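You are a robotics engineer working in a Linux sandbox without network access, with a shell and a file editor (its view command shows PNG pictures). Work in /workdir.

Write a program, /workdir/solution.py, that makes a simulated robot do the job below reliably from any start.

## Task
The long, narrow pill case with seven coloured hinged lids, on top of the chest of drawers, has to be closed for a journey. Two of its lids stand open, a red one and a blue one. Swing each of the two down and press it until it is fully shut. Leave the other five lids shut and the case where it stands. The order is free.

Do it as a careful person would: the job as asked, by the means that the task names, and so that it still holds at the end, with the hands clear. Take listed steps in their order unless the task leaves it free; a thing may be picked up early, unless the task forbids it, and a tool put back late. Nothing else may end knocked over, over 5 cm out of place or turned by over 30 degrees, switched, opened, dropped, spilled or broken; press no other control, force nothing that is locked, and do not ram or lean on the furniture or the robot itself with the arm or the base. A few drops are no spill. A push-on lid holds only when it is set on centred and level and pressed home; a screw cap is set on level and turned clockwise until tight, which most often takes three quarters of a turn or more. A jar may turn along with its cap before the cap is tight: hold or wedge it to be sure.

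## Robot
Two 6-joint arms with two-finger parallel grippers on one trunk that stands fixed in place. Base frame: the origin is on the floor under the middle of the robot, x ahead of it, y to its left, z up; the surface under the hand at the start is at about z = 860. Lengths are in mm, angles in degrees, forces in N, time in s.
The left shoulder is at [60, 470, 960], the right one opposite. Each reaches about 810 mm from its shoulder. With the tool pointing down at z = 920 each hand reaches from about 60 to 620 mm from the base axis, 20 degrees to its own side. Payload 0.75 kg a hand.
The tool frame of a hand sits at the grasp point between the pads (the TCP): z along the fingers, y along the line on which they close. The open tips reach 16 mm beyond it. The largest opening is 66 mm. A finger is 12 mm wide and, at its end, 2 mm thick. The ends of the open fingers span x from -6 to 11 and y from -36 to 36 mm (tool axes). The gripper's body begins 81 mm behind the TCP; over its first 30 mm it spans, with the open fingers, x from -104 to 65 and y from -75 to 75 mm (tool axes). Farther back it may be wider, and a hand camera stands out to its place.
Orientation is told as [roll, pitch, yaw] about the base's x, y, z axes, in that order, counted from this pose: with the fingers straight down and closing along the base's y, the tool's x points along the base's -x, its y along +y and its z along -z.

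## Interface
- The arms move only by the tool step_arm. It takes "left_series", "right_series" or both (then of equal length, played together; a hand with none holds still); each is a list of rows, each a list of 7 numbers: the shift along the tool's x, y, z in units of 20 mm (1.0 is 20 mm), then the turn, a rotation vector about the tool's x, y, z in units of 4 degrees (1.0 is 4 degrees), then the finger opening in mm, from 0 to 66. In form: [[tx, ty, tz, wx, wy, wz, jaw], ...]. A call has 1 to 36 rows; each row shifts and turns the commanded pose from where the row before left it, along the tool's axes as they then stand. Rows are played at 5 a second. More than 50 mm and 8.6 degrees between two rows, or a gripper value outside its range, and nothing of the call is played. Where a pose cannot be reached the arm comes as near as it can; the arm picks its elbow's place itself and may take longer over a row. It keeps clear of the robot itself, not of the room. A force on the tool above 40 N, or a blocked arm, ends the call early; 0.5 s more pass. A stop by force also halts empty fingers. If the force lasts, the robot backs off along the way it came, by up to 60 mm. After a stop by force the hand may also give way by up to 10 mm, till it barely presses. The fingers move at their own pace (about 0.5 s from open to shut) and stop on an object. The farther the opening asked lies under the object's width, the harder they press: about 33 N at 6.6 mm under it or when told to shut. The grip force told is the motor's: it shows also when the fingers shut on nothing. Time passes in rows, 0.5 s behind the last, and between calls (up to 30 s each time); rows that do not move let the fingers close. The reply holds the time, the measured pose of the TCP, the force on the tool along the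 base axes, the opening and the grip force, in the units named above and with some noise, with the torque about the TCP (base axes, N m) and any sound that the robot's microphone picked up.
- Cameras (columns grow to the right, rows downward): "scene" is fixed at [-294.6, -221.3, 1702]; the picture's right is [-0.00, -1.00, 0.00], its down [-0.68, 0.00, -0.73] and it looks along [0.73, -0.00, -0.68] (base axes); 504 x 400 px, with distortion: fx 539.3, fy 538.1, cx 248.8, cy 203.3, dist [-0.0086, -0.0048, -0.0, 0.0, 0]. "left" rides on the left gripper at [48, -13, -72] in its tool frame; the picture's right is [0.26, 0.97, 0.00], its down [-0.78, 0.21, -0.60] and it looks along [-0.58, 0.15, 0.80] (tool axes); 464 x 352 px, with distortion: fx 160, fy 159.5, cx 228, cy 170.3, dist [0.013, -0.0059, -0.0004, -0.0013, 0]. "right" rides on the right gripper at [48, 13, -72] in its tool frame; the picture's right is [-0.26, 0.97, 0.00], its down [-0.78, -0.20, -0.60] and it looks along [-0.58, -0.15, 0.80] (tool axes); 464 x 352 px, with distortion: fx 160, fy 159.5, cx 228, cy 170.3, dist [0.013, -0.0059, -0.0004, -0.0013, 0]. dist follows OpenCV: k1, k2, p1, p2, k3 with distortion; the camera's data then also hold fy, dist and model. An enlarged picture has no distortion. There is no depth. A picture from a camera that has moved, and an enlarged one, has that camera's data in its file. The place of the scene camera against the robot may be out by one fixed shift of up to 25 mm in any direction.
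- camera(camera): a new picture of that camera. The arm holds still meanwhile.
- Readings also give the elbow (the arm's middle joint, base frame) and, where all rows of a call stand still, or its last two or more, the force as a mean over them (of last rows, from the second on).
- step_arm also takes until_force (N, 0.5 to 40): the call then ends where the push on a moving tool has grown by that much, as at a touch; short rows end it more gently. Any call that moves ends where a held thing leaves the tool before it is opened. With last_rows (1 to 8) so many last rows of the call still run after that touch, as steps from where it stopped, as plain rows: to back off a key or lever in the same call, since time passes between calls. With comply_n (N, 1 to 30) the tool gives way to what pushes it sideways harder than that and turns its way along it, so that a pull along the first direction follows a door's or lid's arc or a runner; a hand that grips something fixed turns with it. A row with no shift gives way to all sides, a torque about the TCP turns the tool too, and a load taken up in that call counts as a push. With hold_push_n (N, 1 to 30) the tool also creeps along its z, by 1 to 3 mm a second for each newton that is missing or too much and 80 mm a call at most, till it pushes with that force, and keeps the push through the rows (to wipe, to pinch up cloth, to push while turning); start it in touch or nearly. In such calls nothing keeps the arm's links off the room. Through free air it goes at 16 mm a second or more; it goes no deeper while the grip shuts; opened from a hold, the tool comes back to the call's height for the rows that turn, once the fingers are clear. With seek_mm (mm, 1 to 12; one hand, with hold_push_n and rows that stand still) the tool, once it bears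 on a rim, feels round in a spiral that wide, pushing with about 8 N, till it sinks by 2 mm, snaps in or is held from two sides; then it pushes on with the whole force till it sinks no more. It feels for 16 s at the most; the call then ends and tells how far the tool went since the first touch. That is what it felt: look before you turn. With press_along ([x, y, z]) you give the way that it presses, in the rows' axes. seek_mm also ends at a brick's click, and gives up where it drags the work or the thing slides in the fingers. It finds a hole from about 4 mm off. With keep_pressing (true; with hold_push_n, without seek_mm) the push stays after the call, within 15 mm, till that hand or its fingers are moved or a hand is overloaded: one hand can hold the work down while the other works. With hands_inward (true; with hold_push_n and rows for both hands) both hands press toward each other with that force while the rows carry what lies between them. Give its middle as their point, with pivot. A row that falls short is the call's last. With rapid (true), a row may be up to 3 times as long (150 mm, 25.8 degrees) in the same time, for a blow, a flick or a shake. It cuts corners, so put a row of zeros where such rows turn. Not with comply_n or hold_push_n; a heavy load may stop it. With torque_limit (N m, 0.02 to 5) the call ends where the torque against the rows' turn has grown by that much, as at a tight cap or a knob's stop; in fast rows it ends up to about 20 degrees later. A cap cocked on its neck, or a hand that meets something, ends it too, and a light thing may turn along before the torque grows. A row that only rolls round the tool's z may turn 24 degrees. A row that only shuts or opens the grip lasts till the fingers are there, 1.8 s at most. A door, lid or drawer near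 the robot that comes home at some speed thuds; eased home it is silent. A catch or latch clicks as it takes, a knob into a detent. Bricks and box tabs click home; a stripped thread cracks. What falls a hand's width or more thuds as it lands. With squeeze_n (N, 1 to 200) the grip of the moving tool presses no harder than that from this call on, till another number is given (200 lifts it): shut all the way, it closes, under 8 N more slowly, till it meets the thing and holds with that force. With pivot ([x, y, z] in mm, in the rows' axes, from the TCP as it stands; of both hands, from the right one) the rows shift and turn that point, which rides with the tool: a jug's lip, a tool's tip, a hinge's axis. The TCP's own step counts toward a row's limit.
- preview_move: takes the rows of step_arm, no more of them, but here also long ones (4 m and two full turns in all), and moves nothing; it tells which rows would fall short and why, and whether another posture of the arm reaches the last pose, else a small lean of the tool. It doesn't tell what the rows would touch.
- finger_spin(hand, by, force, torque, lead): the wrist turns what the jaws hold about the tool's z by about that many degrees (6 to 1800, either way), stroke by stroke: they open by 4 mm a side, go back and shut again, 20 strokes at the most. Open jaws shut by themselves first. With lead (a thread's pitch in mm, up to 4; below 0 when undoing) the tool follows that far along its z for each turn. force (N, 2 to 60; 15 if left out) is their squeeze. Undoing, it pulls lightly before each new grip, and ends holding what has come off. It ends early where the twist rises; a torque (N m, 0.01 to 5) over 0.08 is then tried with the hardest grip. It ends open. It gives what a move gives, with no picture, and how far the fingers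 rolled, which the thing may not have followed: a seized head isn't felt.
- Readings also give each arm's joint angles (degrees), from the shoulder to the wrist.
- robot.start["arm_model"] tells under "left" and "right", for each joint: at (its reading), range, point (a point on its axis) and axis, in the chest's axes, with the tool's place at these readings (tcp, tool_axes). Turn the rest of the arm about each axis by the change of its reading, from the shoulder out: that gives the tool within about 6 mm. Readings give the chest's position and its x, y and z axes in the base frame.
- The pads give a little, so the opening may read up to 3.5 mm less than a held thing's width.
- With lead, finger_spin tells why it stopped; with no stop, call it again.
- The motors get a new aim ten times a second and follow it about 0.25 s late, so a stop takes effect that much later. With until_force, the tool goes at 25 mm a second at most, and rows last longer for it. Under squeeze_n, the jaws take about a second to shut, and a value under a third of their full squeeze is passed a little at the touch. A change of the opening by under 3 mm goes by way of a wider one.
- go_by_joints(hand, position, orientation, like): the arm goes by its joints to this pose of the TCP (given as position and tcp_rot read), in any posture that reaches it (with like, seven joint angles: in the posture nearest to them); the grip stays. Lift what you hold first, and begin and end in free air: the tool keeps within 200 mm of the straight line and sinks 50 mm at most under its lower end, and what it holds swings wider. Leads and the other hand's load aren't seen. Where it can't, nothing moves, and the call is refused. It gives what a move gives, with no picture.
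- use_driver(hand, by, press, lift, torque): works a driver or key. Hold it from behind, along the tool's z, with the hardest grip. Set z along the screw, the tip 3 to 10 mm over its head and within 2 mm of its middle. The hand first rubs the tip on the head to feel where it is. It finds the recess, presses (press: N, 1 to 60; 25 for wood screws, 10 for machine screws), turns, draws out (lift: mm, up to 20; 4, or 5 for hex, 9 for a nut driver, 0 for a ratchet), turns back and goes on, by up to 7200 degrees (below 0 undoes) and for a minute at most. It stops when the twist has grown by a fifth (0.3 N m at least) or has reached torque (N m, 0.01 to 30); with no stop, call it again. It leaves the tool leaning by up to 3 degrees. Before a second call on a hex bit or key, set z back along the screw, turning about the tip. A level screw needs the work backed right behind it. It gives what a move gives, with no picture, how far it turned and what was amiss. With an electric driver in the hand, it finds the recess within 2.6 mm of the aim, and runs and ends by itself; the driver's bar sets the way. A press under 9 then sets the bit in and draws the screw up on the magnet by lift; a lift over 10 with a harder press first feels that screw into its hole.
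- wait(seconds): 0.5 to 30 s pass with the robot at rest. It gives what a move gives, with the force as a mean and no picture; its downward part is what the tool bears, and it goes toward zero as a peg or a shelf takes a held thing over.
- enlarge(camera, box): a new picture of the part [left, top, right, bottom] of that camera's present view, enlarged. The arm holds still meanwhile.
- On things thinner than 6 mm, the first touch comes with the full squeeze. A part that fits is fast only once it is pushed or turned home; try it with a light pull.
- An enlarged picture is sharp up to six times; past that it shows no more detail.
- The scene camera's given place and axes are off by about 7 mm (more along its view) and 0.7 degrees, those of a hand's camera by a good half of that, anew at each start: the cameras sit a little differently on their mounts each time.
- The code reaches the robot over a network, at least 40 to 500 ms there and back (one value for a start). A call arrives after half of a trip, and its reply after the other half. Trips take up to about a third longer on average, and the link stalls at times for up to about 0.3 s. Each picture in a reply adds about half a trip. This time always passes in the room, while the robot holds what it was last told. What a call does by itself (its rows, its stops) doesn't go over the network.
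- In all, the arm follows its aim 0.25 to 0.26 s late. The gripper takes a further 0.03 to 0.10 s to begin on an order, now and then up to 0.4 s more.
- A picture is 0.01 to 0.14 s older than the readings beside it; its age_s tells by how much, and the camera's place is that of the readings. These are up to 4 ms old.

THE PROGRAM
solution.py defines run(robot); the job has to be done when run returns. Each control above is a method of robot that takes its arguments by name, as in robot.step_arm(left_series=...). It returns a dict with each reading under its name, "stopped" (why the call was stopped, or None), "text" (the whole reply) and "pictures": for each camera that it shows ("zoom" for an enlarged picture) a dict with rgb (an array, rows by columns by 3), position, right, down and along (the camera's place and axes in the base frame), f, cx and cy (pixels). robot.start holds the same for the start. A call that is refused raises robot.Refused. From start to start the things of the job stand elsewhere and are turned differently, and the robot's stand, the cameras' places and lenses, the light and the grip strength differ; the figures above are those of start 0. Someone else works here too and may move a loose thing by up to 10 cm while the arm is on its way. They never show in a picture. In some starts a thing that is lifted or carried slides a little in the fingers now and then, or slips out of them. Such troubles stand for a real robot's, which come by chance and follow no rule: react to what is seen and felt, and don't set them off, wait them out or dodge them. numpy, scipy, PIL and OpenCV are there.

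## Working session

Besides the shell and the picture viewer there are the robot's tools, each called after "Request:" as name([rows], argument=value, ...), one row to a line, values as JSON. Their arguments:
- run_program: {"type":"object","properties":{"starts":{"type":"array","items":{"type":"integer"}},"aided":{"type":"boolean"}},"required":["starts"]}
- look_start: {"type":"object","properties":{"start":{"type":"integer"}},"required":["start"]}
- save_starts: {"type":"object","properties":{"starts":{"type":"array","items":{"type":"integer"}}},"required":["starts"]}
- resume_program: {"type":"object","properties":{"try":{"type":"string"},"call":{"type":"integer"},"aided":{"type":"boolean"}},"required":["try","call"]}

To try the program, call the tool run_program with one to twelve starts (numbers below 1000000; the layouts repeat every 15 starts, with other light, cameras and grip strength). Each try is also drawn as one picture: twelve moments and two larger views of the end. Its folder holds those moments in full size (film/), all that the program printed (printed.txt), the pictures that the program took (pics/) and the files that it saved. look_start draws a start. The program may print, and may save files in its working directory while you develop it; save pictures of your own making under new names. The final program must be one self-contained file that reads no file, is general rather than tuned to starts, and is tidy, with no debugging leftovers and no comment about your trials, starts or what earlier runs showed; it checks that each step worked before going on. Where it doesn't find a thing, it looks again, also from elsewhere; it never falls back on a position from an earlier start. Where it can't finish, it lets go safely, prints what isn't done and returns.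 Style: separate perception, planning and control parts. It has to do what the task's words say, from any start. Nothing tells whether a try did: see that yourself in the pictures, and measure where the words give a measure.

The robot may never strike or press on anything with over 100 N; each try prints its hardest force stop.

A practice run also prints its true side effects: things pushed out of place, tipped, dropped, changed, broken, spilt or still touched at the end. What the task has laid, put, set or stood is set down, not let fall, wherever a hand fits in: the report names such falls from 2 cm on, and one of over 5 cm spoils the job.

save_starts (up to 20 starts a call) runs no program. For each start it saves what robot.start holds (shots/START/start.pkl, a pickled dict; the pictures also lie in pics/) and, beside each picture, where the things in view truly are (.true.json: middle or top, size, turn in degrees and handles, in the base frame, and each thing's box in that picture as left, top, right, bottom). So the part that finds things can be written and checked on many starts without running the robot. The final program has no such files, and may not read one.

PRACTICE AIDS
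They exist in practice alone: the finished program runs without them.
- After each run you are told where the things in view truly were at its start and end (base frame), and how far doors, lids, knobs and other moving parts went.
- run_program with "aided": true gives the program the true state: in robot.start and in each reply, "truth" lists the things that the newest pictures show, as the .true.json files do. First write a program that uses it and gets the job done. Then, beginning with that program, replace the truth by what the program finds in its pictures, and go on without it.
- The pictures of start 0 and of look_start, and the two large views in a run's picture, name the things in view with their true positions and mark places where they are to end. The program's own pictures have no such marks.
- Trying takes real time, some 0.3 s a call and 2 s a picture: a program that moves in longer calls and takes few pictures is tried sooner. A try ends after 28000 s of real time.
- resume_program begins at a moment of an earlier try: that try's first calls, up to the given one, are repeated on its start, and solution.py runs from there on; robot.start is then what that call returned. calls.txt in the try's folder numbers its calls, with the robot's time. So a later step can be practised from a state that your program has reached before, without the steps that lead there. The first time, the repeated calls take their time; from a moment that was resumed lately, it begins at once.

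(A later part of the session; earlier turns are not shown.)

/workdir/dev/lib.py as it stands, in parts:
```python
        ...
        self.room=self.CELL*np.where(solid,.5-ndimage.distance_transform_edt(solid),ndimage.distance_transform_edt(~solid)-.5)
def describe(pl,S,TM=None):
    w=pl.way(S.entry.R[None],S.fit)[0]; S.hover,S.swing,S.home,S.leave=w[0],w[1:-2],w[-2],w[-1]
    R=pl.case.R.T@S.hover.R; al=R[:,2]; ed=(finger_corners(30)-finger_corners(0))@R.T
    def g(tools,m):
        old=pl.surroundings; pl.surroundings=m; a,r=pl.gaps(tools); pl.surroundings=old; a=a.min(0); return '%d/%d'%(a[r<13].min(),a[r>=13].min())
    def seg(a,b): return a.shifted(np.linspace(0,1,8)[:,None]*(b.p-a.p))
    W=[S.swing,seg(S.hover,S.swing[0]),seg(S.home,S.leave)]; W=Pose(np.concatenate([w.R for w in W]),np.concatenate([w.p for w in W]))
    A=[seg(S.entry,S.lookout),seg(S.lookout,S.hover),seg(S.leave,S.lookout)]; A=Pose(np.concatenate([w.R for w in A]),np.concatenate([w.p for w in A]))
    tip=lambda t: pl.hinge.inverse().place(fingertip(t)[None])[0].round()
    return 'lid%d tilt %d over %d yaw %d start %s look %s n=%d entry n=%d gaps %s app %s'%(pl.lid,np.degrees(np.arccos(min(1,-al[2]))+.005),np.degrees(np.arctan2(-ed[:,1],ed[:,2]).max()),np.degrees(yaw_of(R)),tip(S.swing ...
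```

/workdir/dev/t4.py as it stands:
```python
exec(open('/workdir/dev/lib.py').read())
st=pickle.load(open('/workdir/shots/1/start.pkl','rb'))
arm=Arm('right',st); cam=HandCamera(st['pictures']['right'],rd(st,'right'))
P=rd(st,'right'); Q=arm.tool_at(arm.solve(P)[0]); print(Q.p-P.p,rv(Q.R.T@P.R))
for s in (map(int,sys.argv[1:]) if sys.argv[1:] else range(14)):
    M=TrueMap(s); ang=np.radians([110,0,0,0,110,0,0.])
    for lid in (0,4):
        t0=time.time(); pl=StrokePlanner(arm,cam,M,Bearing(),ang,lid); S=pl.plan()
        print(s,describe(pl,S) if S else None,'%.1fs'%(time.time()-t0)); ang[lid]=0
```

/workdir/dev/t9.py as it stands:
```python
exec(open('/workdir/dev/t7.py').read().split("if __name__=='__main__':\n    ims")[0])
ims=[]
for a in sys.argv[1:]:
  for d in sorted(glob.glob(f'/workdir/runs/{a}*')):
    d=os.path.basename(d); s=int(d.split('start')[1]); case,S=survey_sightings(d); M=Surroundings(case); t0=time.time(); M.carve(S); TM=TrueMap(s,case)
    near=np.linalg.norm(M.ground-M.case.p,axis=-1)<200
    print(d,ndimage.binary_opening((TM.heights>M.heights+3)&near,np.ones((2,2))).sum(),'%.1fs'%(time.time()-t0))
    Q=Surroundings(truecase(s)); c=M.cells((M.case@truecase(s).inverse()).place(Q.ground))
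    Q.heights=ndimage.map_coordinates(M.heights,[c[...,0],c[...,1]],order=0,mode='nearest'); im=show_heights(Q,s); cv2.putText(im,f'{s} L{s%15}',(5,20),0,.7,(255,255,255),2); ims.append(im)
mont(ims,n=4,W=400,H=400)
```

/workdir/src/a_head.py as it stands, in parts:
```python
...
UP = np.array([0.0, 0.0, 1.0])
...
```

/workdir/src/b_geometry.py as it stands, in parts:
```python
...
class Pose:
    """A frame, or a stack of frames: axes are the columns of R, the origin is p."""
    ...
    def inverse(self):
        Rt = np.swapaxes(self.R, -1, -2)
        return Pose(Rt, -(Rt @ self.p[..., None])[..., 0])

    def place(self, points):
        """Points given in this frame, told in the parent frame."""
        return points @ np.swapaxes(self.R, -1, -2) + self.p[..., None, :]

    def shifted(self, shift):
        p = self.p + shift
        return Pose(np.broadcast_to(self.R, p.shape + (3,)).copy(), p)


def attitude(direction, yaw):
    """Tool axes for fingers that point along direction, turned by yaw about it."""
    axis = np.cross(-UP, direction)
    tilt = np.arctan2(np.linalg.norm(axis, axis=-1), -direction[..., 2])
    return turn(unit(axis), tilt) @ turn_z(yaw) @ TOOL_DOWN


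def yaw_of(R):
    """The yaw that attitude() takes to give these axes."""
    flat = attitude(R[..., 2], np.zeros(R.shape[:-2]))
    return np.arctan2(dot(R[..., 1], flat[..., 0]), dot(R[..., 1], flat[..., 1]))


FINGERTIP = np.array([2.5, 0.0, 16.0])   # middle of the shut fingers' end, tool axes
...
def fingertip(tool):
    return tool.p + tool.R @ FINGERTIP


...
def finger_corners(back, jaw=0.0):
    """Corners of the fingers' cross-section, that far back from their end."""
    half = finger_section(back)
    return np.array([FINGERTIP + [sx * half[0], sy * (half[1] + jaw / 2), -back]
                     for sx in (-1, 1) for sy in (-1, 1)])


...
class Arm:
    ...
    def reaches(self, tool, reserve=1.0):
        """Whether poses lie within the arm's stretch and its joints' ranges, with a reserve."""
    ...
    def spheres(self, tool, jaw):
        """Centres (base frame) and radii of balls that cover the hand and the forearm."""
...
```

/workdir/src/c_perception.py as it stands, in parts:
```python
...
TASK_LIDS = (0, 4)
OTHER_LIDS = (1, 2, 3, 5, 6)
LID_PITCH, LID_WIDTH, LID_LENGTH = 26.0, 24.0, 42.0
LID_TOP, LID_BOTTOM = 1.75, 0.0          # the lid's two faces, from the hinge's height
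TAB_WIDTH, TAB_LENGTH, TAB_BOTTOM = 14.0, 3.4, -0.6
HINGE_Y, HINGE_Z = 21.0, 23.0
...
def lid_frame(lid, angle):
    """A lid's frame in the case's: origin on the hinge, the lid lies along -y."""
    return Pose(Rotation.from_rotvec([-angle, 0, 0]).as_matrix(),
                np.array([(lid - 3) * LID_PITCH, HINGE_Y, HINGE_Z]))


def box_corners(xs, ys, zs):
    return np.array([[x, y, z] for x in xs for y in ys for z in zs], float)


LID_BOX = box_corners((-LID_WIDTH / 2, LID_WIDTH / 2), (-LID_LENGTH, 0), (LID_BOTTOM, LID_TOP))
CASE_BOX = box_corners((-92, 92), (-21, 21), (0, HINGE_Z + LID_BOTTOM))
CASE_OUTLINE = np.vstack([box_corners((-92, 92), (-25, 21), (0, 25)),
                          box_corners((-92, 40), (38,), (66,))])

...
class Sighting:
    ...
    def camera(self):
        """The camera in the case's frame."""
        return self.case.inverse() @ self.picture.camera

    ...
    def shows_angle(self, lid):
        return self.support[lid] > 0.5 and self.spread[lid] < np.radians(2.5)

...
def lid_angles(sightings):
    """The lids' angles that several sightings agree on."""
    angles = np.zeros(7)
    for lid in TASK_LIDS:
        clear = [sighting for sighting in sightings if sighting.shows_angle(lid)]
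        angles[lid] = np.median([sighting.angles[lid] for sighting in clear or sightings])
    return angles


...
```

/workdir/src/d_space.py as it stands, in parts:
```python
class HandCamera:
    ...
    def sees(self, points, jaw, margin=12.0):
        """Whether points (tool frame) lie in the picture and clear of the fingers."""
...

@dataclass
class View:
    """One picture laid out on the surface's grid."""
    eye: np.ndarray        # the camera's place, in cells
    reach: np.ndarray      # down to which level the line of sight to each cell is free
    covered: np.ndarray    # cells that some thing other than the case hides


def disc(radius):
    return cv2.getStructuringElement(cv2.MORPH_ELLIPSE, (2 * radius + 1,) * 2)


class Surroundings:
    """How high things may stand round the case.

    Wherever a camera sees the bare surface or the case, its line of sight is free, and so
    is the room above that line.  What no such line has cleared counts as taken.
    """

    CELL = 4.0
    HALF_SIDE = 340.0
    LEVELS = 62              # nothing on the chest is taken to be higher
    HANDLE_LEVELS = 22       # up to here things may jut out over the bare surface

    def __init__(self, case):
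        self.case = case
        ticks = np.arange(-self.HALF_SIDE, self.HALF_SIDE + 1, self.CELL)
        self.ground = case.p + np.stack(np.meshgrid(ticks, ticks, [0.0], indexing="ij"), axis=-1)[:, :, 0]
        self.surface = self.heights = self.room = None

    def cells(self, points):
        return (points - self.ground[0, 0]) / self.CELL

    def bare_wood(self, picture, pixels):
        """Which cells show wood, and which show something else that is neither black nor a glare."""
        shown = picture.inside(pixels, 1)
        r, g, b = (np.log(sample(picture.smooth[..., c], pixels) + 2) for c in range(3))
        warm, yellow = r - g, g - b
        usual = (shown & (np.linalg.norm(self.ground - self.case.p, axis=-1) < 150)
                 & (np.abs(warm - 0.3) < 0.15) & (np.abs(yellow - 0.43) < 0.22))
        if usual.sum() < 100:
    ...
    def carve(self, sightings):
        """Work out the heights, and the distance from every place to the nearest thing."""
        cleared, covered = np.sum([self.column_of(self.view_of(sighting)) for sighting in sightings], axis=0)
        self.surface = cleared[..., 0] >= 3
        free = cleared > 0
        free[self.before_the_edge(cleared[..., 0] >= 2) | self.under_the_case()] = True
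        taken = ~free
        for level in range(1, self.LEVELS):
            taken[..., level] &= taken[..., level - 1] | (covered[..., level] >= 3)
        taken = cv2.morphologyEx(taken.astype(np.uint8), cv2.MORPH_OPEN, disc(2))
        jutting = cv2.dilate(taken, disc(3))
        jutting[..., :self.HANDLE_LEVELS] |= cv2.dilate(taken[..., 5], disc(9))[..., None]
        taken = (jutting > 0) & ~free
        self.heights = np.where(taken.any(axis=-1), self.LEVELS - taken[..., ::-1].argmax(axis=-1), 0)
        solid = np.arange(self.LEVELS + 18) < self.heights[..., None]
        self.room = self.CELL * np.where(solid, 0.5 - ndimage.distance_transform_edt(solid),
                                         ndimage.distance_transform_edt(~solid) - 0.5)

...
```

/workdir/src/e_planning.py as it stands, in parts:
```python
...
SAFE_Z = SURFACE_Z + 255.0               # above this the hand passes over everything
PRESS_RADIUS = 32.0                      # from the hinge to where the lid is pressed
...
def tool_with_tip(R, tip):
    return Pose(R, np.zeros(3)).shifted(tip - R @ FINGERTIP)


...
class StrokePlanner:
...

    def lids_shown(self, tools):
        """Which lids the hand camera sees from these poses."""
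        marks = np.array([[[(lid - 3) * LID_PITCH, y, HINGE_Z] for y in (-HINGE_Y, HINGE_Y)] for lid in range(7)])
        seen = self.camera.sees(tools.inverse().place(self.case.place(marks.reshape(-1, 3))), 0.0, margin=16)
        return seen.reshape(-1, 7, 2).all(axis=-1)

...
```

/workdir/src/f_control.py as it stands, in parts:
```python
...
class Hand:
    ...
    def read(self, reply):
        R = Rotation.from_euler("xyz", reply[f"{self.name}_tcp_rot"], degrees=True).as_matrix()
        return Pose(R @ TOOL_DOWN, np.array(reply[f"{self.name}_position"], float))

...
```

View /workdir/pics/m0.png

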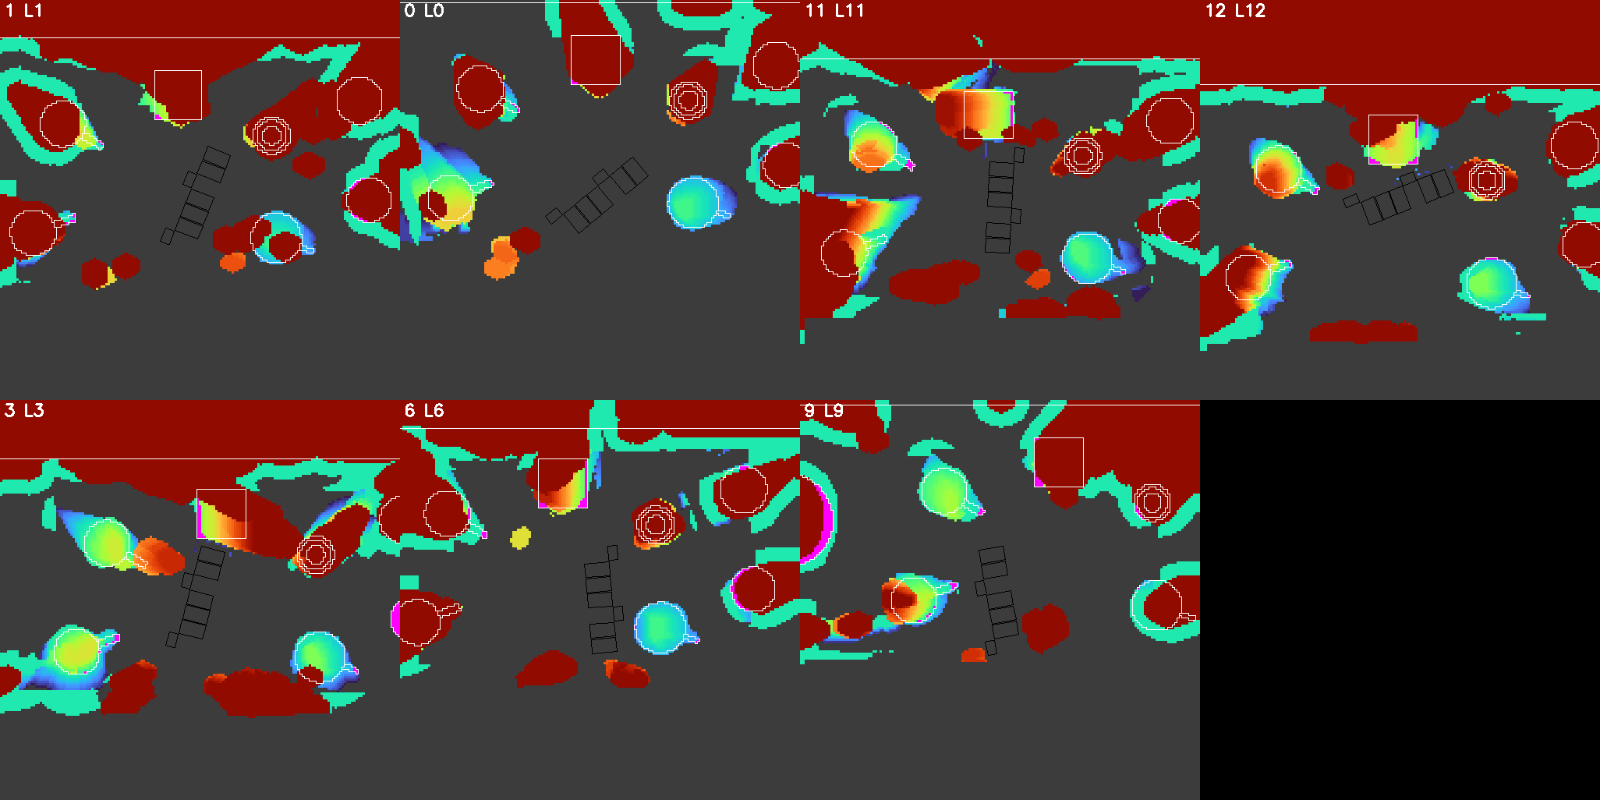

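View /workdir/pics/m1.png

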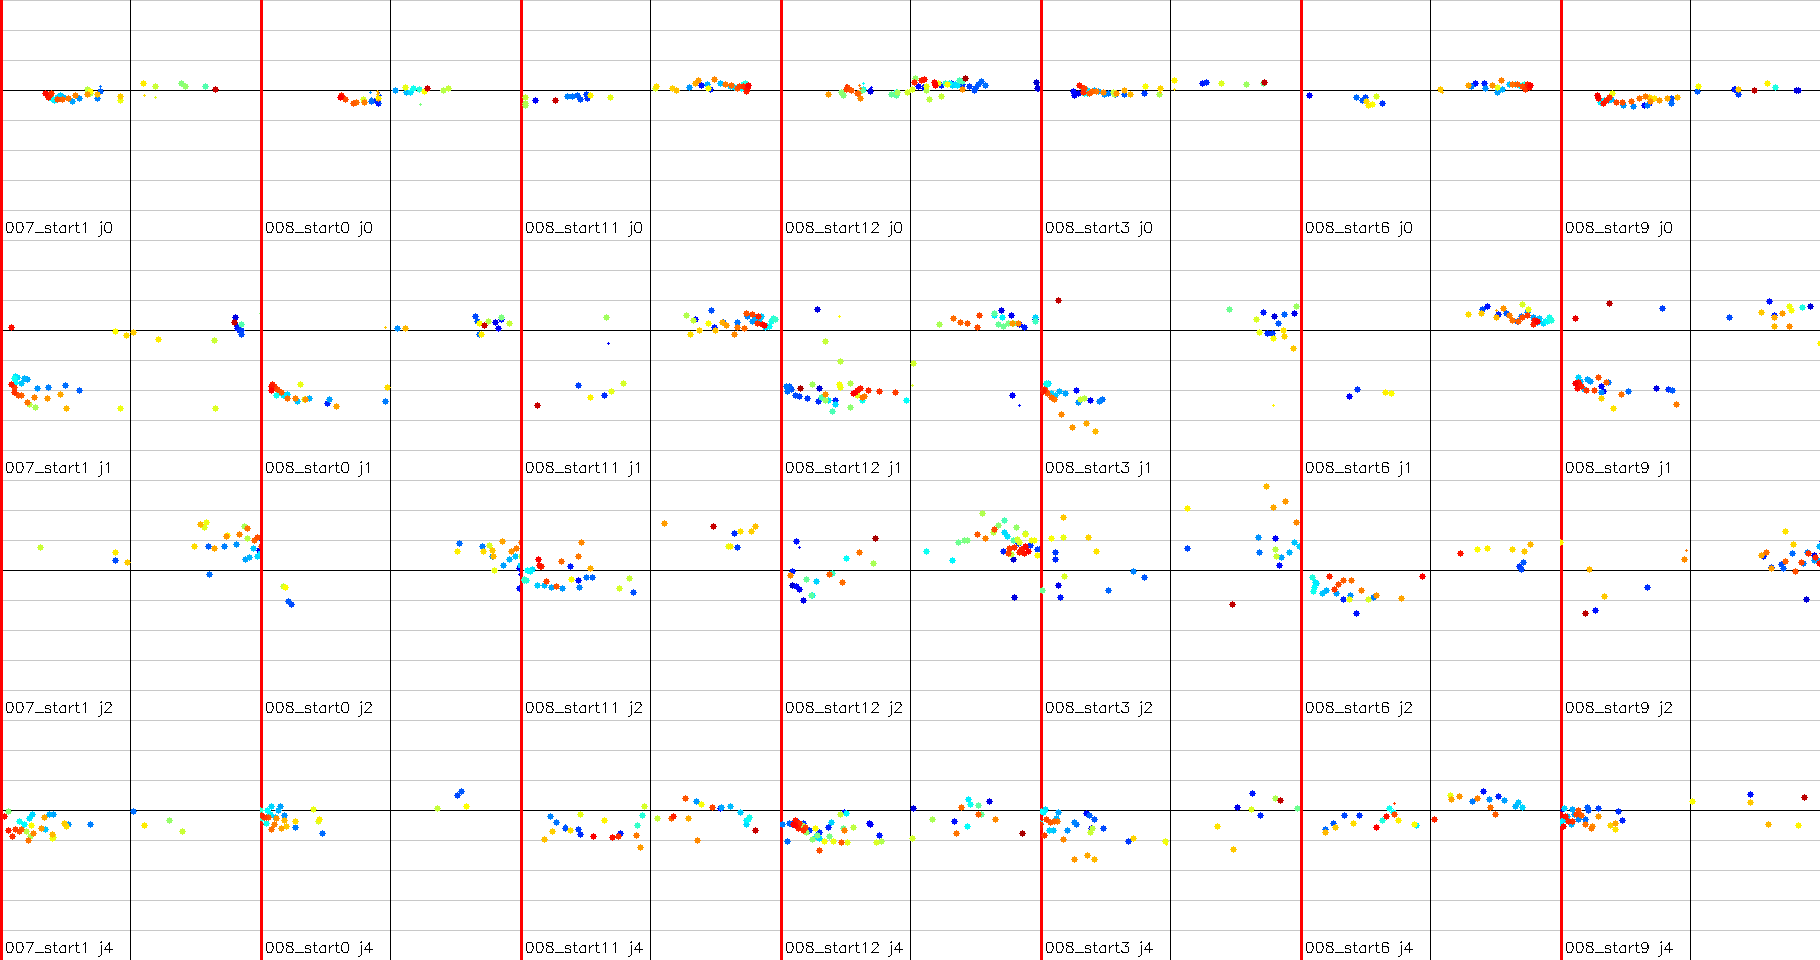

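```bash
cd /workdir; cp -r src /workdir/dev/src_v1; python - <<'E'
def sub(fn,old,new,cnt=1):
    s=open(fn).read(); assert s.count(old)>=1,(fn,old); assert cnt!=1 or s.count(old)==1,(fn,old,s.count(old)); open(fn,'w').write(s.replace(old,new))
def between(fn,a,b,new):
    s=open(fn).read(); i=s.index(a); j=s.index(b,i) if b else len(s); open(fn,'w').write(s[:i]+new+s[j:])
D='src/d_space.py'
sub(D,'''            taken[..., level] &= taken[..., level - 1] | (covered[..., level] >= 3)''',
'''            outvoted = (covered[..., level] >= 3) & (level < self.HANDLE_LEVELS)     # one view may be wrong
            taken[..., level] &= taken[..., level - 1] | outvoted''')
C='src/c_perception.py'
sub(C,'''CASE_OUTLINE = np.vstack([box_corners((-92, 92), (-25, 21), (0, 25)),
                          box_corners((-92, 40), (38,), (66,))])''',
'''CASE_OUTLINE = np.vstack([box_corners(np.linspace(-92, 92, 8), (-25, 21), (0, 25)),
                          box_corners((-92, -64, 12, 40), (38,), (66,))])''')
sub(C,'''        clear = [sighting for sighting in sightings if sighting.shows_angle(lid)]
        angles[lid] = np.median([sighting.angles[lid] for sighting in clear or sightings])''',
'''        clear = [sighting for sighting in sightings if sighting.shows_angle(lid)]
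        clear = clear or [min(sightings, key=lambda sighting: sighting.spread[lid])]
        angles[lid] = np.median([sighting.angles[lid] for sighting in clear])''')

P='src/e_planning.py'
between(P,'@dataclass\nclass Fit:','    def lids_shown','''@dataclass
class Fit:
    """How the fingers are put to the open lid."""
    jaw: float             # shut, both go behind the lid; ajar, one does and takes less room
    gap: float             # between the finger and the lid's back
    depth: float           # under the lid's top edge
    aside: float           # off the lid's middle, along the row
    cost: float            # of making do with this


JAW_AJAR = 34.0
FITS = tuple(Fit(jaw, gap, depth, aside, cost + abs(aside) + 8 * (jaw > 0))
             for jaw in (0.0, JAW_AJAR)
             for gap, depth, asides, cost in ((8, 15, [0], 0), (5, 13, [0, -6, 6], 20), (3.5, 11, [0, -6, 6], 60))
             for aside in asides)


@dataclass
class Stroke:
    """How one lid is to be shut; the tool keeps the same axes throughout."""
    entry: Pose            # at the safe height
    lookout: Pose          # close to the lid, with the case in view
    fit: Fit


class StrokePlanner:
    """Chooses the posture that shuts a lid with the most room to spare."""

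    FINGER_ROOM, BODY_ROOM, APPROACH_ROOM = 12.0, 26.0, 36.0

    def __init__(self, arm, camera, surroundings, bearing, angles, lid):
        self.arm, self.camera, self.surroundings, self.bearing = arm, camera, surroundings, bearing
        self.case, self.angles, self.lid = surroundings.case, angles, lid
        self.hinge = self.case @ lid_frame(lid, 0.0)

    def plan(self, seed=0):
        """The best stroke, or None; another seed favours other postures."""
        rng = np.random.default_rng(seed)
        options = []
        for jaw in (0.0, JAW_AJAR) if self.angles[self.lid] > np.radians(85) else (0.0,):
            R, cost = self.postures(jaw)
            cost = cost + rng.uniform(0, 30 if seed else 1, len(cost))
            for fit in (fit for fit in FITS if fit.jaw == jaw):
                tools = self.way(R, fit)[:, [0, 1, 3, 6, -2, -1]]
                good = np.flatnonzero(self.in_reach(tools).all(axis=-1))
                total = fit.cost + cost[good] + self.crowding(tools[good], jaw, self.FINGER_ROOM, self.BODY_ROOM)
                options += [(total[i], fit, tools[good[i]]) for i in np.argsort(total)[:30]]
        best_cost, best = np.inf, None
        for cost, fit, tools in sorted(options, key=lambda option: option[0]):
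            if cost >= best_cost:
                break
            lookout, lookout_cost = self.lookout(tools[0], tools[-1], fit.jaw)
            entry, entry_cost = self.entry(lookout, fit.jaw) if lookout else (None, np.inf)
            if cost + lookout_cost + entry_cost < best_cost:
                best_cost, best = cost + lookout_cost + entry_cost, Stroke(entry, lookout, fit)
        return best

    def prong(self, R, jaw):
        """For each posture, in the case's axes: the end that pushes, and its edges' points from there."""
        axes = self.case.R.T @ R
        axes[..., 1] *= np.where(axes[:, 1:2, 1] < 0, -1, 1)         # y toward the finger behind the lid
        edges = np.array([finger_corners(back, jaw) for back in range(40)]) - FINGERTIP
        if jaw:
            edges[..., 1] = np.maximum(edges[..., 1], jaw / 2)
        end = edges[0].mean(axis=0)
        return axes @ end, np.einsum("nij,bcj->nbci", axes, edges - end)

    def postures(self, jaw):
        """Tool axes to choose from, and how awkward each is for pushing the lid."""
        tilt, side, yaw = np.radians([(tilt, side, yaw) for tilt in range(0, 46, 5)
                                      for side in range(0, 360, 15 if tilt > 6 else 45 if tilt else 360)
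                                      for yaw in range(0, 360, 10 if jaw else 15)]).T
        along = np.stack([np.sin(tilt) * np.cos(side), np.sin(tilt) * np.sin(side), -np.cos(tilt)], axis=-1)
        R = self.case.R @ attitude(along, yaw)
        end, edges = self.prong(R, jaw)
        slant = edges[:, -1] - edges[:, 0]
        overhang = np.degrees(np.arctan2(-slant[..., 1], slant[..., 2]).max(axis=-1))
        cost = 0.5 * np.degrees(tilt)
        if self.angles[self.lid] > np.radians(70):       # a flank that leans over the lid jams on its edge
            cost += 0.2 * np.maximum(overhang - 16, 0) ** 2
        good = self.arm.reaches(self.bearing(tool_with_tip(R, self.hinge.p + 30 * UP)))
        if jaw:                                          # the idle finger has to clear the case and the surface
            good &= (2 * end[:, 1] > 29) & (2 * end[:, 2] - edges[:, 0, :, 2].min(axis=-1) < 16)
        return R[good], cost[good]

    def way(self, R, fit):
        """Tool poses for each posture: above the start, behind the lid, round the hinge, home, drawn back."""
        angle = max(self.angles[self.lid], np.radians(20))
        end, edges = self.prong(R, fit.jaw)
        if angle > np.radians(70):
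            _, lean, height = lid_frame(self.lid, angle).R @ [0, -LID_LENGTH - TAB_LENGTH, LID_TOP]
            bulge = np.where(edges[..., 2] < fit.depth, -edges[..., 1], 0).max(axis=(1, 2))
            run = max(lean, 0) + fit.gap
            start = np.column_stack(np.broadcast_arrays(fit.aside, bulge + run, height - fit.depth))
            climb = run * np.array([0, -1, 0.25])        # the lid's edge rises until it is upright
            first = start[:, None] + np.linspace(0, 1, 4)[:, None] * climb
        else:
            first = np.tile(lid_frame(self.lid, angle + np.radians(35)).R @ [0, -PRESS_RADIUS, 0], (len(R), 1, 1))
        aside, y, z = first[:, -1].T
        share = np.linspace(0, 1, 8)[1:, None]
        arc = (1 - share) * np.arctan2(z, -y) + share * np.radians(16)
        radius = (1 - share) * np.hypot(y, z) + share * (PRESS_RADIUS + 1)
        toe = -edges[:, 0, :, 2].min(axis=-1)            # the end's lowest corner touches first
        fall = np.stack([aside * np.maximum(1 - 2 * share, 0), -radius * np.cos(arc),
                         radius * np.sin(arc) + share * toe], axis=-1).swapaxes(0, 1)
        home = np.column_stack(np.broadcast_arrays(0, -PRESS_RADIUS, LID_TOP + toe))[:, None]
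        along = (self.case.R.T @ R)[:, None, :, 2]
        ends = np.concatenate([first[:, :1] - 45 * along, first, fall, home, home - 70 * along], axis=1)
        return tool_with_tip(R[:, None], self.hinge.place(ends - end[:, None]))

    def in_reach(self, tools):
        return self.arm.reaches(self.bearing(tools), reserve=1.3)

    def gaps(self, tools, jaw):
        """For each ball of the arm, the distance to the nearest thing or other open lid."""
        centres, radii = self.arm.spheres(tools, jaw)
        distance = self.surroundings.distance(centres)
        for lid in TASK_LIDS:
            if lid != self.lid and self.angles[lid] > np.radians(15):
                local = (self.case @ lid_frame(lid, self.angles[lid])).inverse().place(centres)
                distance = np.minimum(distance, np.linalg.norm(local - np.clip(local, *LID_BOX[[0, -1]]), axis=-1))
        return distance - radii, radii

    def crowding(self, tools, jaw, finger_room, body_room):
        """The cost of coming nearer to things than wished, along each row of poses."""
        gaps, radii = self.gaps(tools, jaw)
        wished = np.interp(radii, (6, 17), (finger_room, body_room))
        short = np.maximum(wished - gaps.min(axis=-2), 0) ** 2
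        return short[..., radii < 13].max(axis=-1) + 0.5 * short[..., radii >= 13].max(axis=-1) + short.mean(axis=-1)

''')
between(P,'    def lids_shown',None,'''    def lids_shown(self, tools, jaw):
        """Which lids the hand camera sees from these poses."""
        marks = np.array([[[(lid - 3) * LID_PITCH, y, HINGE_Z] for y in (-HINGE_Y, HINGE_Y)] for lid in range(7)])
        seen = self.camera.sees(tools.inverse().place(self.case.place(marks.reshape(-1, 3))), jaw, margin=16)
        return seen.reshape(-1, 7, 2).all(axis=-1)

    def cheapest(self, tools, jaw, cost, goals):
        """Of these poses the best, counting the room on the straight ways to the goals."""
        order = np.argsort(cost)[:60]
        tools, cost = tools[order], cost[order]
        if not len(cost):
            return None, np.inf
        share = np.linspace(0, 0.8, 5)[:, None]
        for goal in goals:
            ways = tools[:, None].shifted(share * (goal.p - tools.p[:, None]))
            cost = cost + 0.3 * self.crowding(ways, jaw, 0.6 * self.APPROACH_ROOM, self.APPROACH_ROOM) / len(goals)
            cost = np.where(self.in_reach(ways).all(axis=-1), cost, np.inf)
        return (tools[cost.argmin()] if np.isfinite(cost.min()) else None), cost.min()

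    def lookout(self, hover, leave, jaw):
        across = np.arange(-120, 121, 15)
        shifts = np.array([[x, y, z] for x in across for y in across for z in (85, 105, 125, 150)], float)
        tools = tool_with_tip(hover.R, self.hinge.p + shifts)
        shown = self.lids_shown(tools, jaw)
        count = shown[:, OTHER_LIDS].sum(axis=-1)
        good = (count >= 3) & shown[:, self.lid] & self.in_reach(tools)
        cost = 6.0 * (5 - count) + 0.2 * np.linalg.norm(tools.p - hover.p, axis=-1)
        return self.cheapest(tools[good], jaw, cost[good], (hover, leave))

    def entry(self, lookout, jaw):
        across = np.arange(-240, 241, 30)
        rise = SAFE_Z + 5 - fingertip(lookout)[2]
        tools = lookout.shifted(np.array([[x, y, rise] for x in across for y in across]))
        good = self.in_reach(tools)
        count = self.lids_shown(tools, jaw)[:, OTHER_LIDS].sum(axis=-1)
        cost = 10.0 * (count < 4) + 0.08 * np.linalg.norm((tools.p - lookout.p)[:, :2], axis=-1)
        return self.cheapest(tools[good], jaw, cost[good], (lookout,))
''')
L='dev/lib.py'
between(L,'def describe',None,'''def overhang(pl,R,jaw):
    e=pl.prong(R[None],jaw)[1][0]; ed=e[-1]-e[0]; return np.degrees(np.arctan2(-ed[:,1],ed[:,2]).max())
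def describe(pl,S,TM=None):
    j=S.fit.jaw; w=pl.way(S.entry.R[None],S.fit)[0]; S.hover,S.swing,S.home,S.leave=w[0],w[1:-2],w[-2],w[-1]
    R=pl.case.R.T@S.hover.R; al=R[:,2]
    def g(tools,m):
        old=pl.surroundings; pl.surroundings=m; a,r=pl.gaps(tools,j); pl.surroundings=old; a=a.min(0); return '%d/%d'%(a[r<13].min(),a[r>=13].min())
    def seg(a,b): return a.shifted(np.linspace(0,1,8)[:,None]*(b.p-a.p))
    W=[S.swing,seg(S.hover,S.swing[0]),seg(S.home,S.leave)]; W=Pose(np.concatenate([w.R for w in W]),np.concatenate([w.p for w in W]))
    A=[seg(S.entry,S.lookout),seg(S.lookout,S.hover),seg(S.leave,S.lookout)]; A=Pose(np.concatenate([w.R for w in A]),np.concatenate([w.p for w in A]))
    tip=lambda t: pl.hinge.inverse().place(fingertip(t)[None])[0].round()
    return 'lid%d jaw %d gap %g/%g tilt %d over %d yaw %d look %s n=%d/%d gaps %s app %s'%(pl.lid,j,S.fit.gap,S.fit.aside,np.degrees(np.arccos(min(1,-al[2]))+.005),overhang(pl,S.hover.R,j),np.degrees(yaw_of(R)),tip(S.lookout),pl.lids_shown(S.lookout[None],j).sum(),pl.lids_shown(S.entry[None],j).sum(),g(W,pl.surroundings),g(A,pl.surroundings))+(' TRUE %s app %s'%(g(W,TM),g(A,TM)) if TM else '')
''')
E
python dev/t9.py 007 008; python dev/t4.py
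```

```text
[0. 0. 0.] [ 0.  0. -0.]
0 lid0 jaw 0 gap 8/0 tilt 0 over 16 yaw 89 look [-2. 21. 85.] n=7/7 gaps 66/57 app 84/102 4.2s
0 lid4 jaw 0 gap 8/0 tilt 0 over 16 yaw 89 look [-12.  10.  85.] n=6/7 gaps 58/61 app 88/89 3.6s
1 lid0 jaw 0 gap 8/0 tilt 0 over 16 yaw 89 look [-11.  28.  85.] n=7/7 gaps 74/57 app 96/121 3.7s
1 lid4 jaw 0 gap 8/0 tilt 5 over 17 yaw 89 look [-19.   8.  85.] n=6/7 gaps 64/32 app 78/46 3.1s
2 lid0 jaw 0 gap 8/0 tilt 5 over 15 yaw 75 look [-5. 47. 85.] n=7/7 gaps 28/45 app 48/69 3.9s
2 lid4 jaw 0 gap 8/0 tilt 5 over 11 yaw 89 look [-12.  18.  85.] n=6/6 gaps 115/78 app 136/127 3.1s
3 lid0 jaw 34 gap 8/0 tilt 20 over 10 yaw 0 look [-11. -18. 125.] n=7/6 gaps 56/65 app 72/106 1.8s
3 lid4 jaw 34 gap 8/0 tilt 40 over 14 yaw 0 look [-51.  18.  85.] n=6/5 gaps 48/55 app 66/77 0.7s
4 lid0 jaw 0 gap 8/0 tilt 15 over 16 yaw -75 look [ 29. -17. 105.] n=7/7 gaps 58/25 app 75/48 3.9s
4 lid4 jaw 0 gap 8/0 tilt 5 over 18 yaw 119 look [ 5. 21. 85.] n=7/7 gaps 81/79 app 96/102 3.0s
5 lid0 jaw 0 gap 8/0 tilt 0 over 16 yaw 89 look [-13.  31.  85.] n=7/7 gaps 38/48 app 63/87 4.0s
5 lid4 jaw 0 gap 8/0 tilt 10 over 16 yaw 105 look [-13.  31.  85.] n=7/7 gaps 63/28 app 73/63 2.7s
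6 lid0 jaw 34 gap 8/0 tilt 25 over 7 yaw 0 look [45. -4. 85.] n=4/6 gaps 27/29 app 45/53 2.7s
6 lid4 jaw 34 gap 5/-6 tilt 0 over 5 yaw -19 look [  1.  15. 125.] n=6/7 gaps 11/52 app 38/59 4.5s
7 lid0 jaw 0 gap 8/0 tilt 0 over 16 yaw 89 look [-13.  31.  85.] n=7/7 gaps 74/57 app 96/123 3.9s
7 lid4 jaw 0 gap 8/0 tilt 0 over 16 yaw 89 look [ 0.  0. 85.] n=7/7 gaps 87/72 app 111/122 3.2s
8 lid0 jaw 0 gap 8/0 tilt 5 over 17 yaw 89 look [-20.  27.  85.] n=7/7 gaps 80/66 app 100/120 4.0s
8 lid4 jaw 0 gap 8/0 tilt 25 over 20 yaw 75 look [-44.  -8.  85.] n=6/7 gaps 69/54 app 88/86 2.4s
9 lid0 jaw 0 gap 8/0 tilt 0 over 16 yaw 89 look [ 3. 15. 85.] n=7/7 gaps 65/51 app 84/92 4.3s
9 lid4 jaw 34 gap 8/0 tilt 10 over 13 yaw -30 look [ -3. -15. 105.] n=6/7 gaps 11/49 app 27/93 2.4s
10 lid0 jaw 0 gap 8/0 tilt 10 over 14 yaw 75 look [ 0. 45. 85.] n=7/7 gaps 60/32 app 75/39 2.4s
10 lid4 jaw 0 gap 8/0 tilt 5 over 17 yaw 105 look [ 0. 30. 85.] n=7/7 gaps 70/79 app 85/124 2.8s
11 lid0 jaw 34 gap 8/0 tilt 35 over 11 yaw 0 look [106. -10. 150.] n=5/5 gaps 19/27 app 47/53 3.4s
11 lid4 jaw 0 gap 8/0 tilt 5 over 17 yaw 105 look [-2. 30. 85.] n=7/7 gaps 51/29 app 66/38 2.6s
12 lid0 jaw 34 gap 8/0 tilt 15 over 17 yaw 9 look [ 31. -44. 150.] n=7/6 gaps 27/35 app 45/71 2.3s
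12 lid4 jaw 34 gap 5/-6 tilt 30 over 23 yaw 0 look [-50. -45. 105.] n=6/5 gaps 5/27 app 25/64 1.1s
13 lid0 jaw 0 gap 8/0 tilt 10 over 15 yaw 89 look [11. 32. 85.] n=7/7 gaps 52/39 app 69/56 2.7s
13 lid4 jaw 0 gap 8/0 tilt 0 over 16 yaw 90 look [-11.  11.  85.] n=6/7 gaps 82/31 app 100/44 3.0sTraceback (most recent call last):
  File "/workdir/dev/t9.py", line 5, in <module>
    d=os.path.basename(d); s=int(d.split('start')[1]); case,S=survey_sightings(d); M=Surroundings(case); t0=time.time(); M.carve(S); TM=TrueMap(s,case)
                                                              ~~~~~~~~~~~~~~~~^^^
  File "<string>", line 3, in survey_sightings
  File "<string>", line 9, in load
  File "<string>", line 4, in un
  File "<string>", line 6, in un
TypeError: Fit.__init__() missing 1 required positional argument: 'jaw'
```

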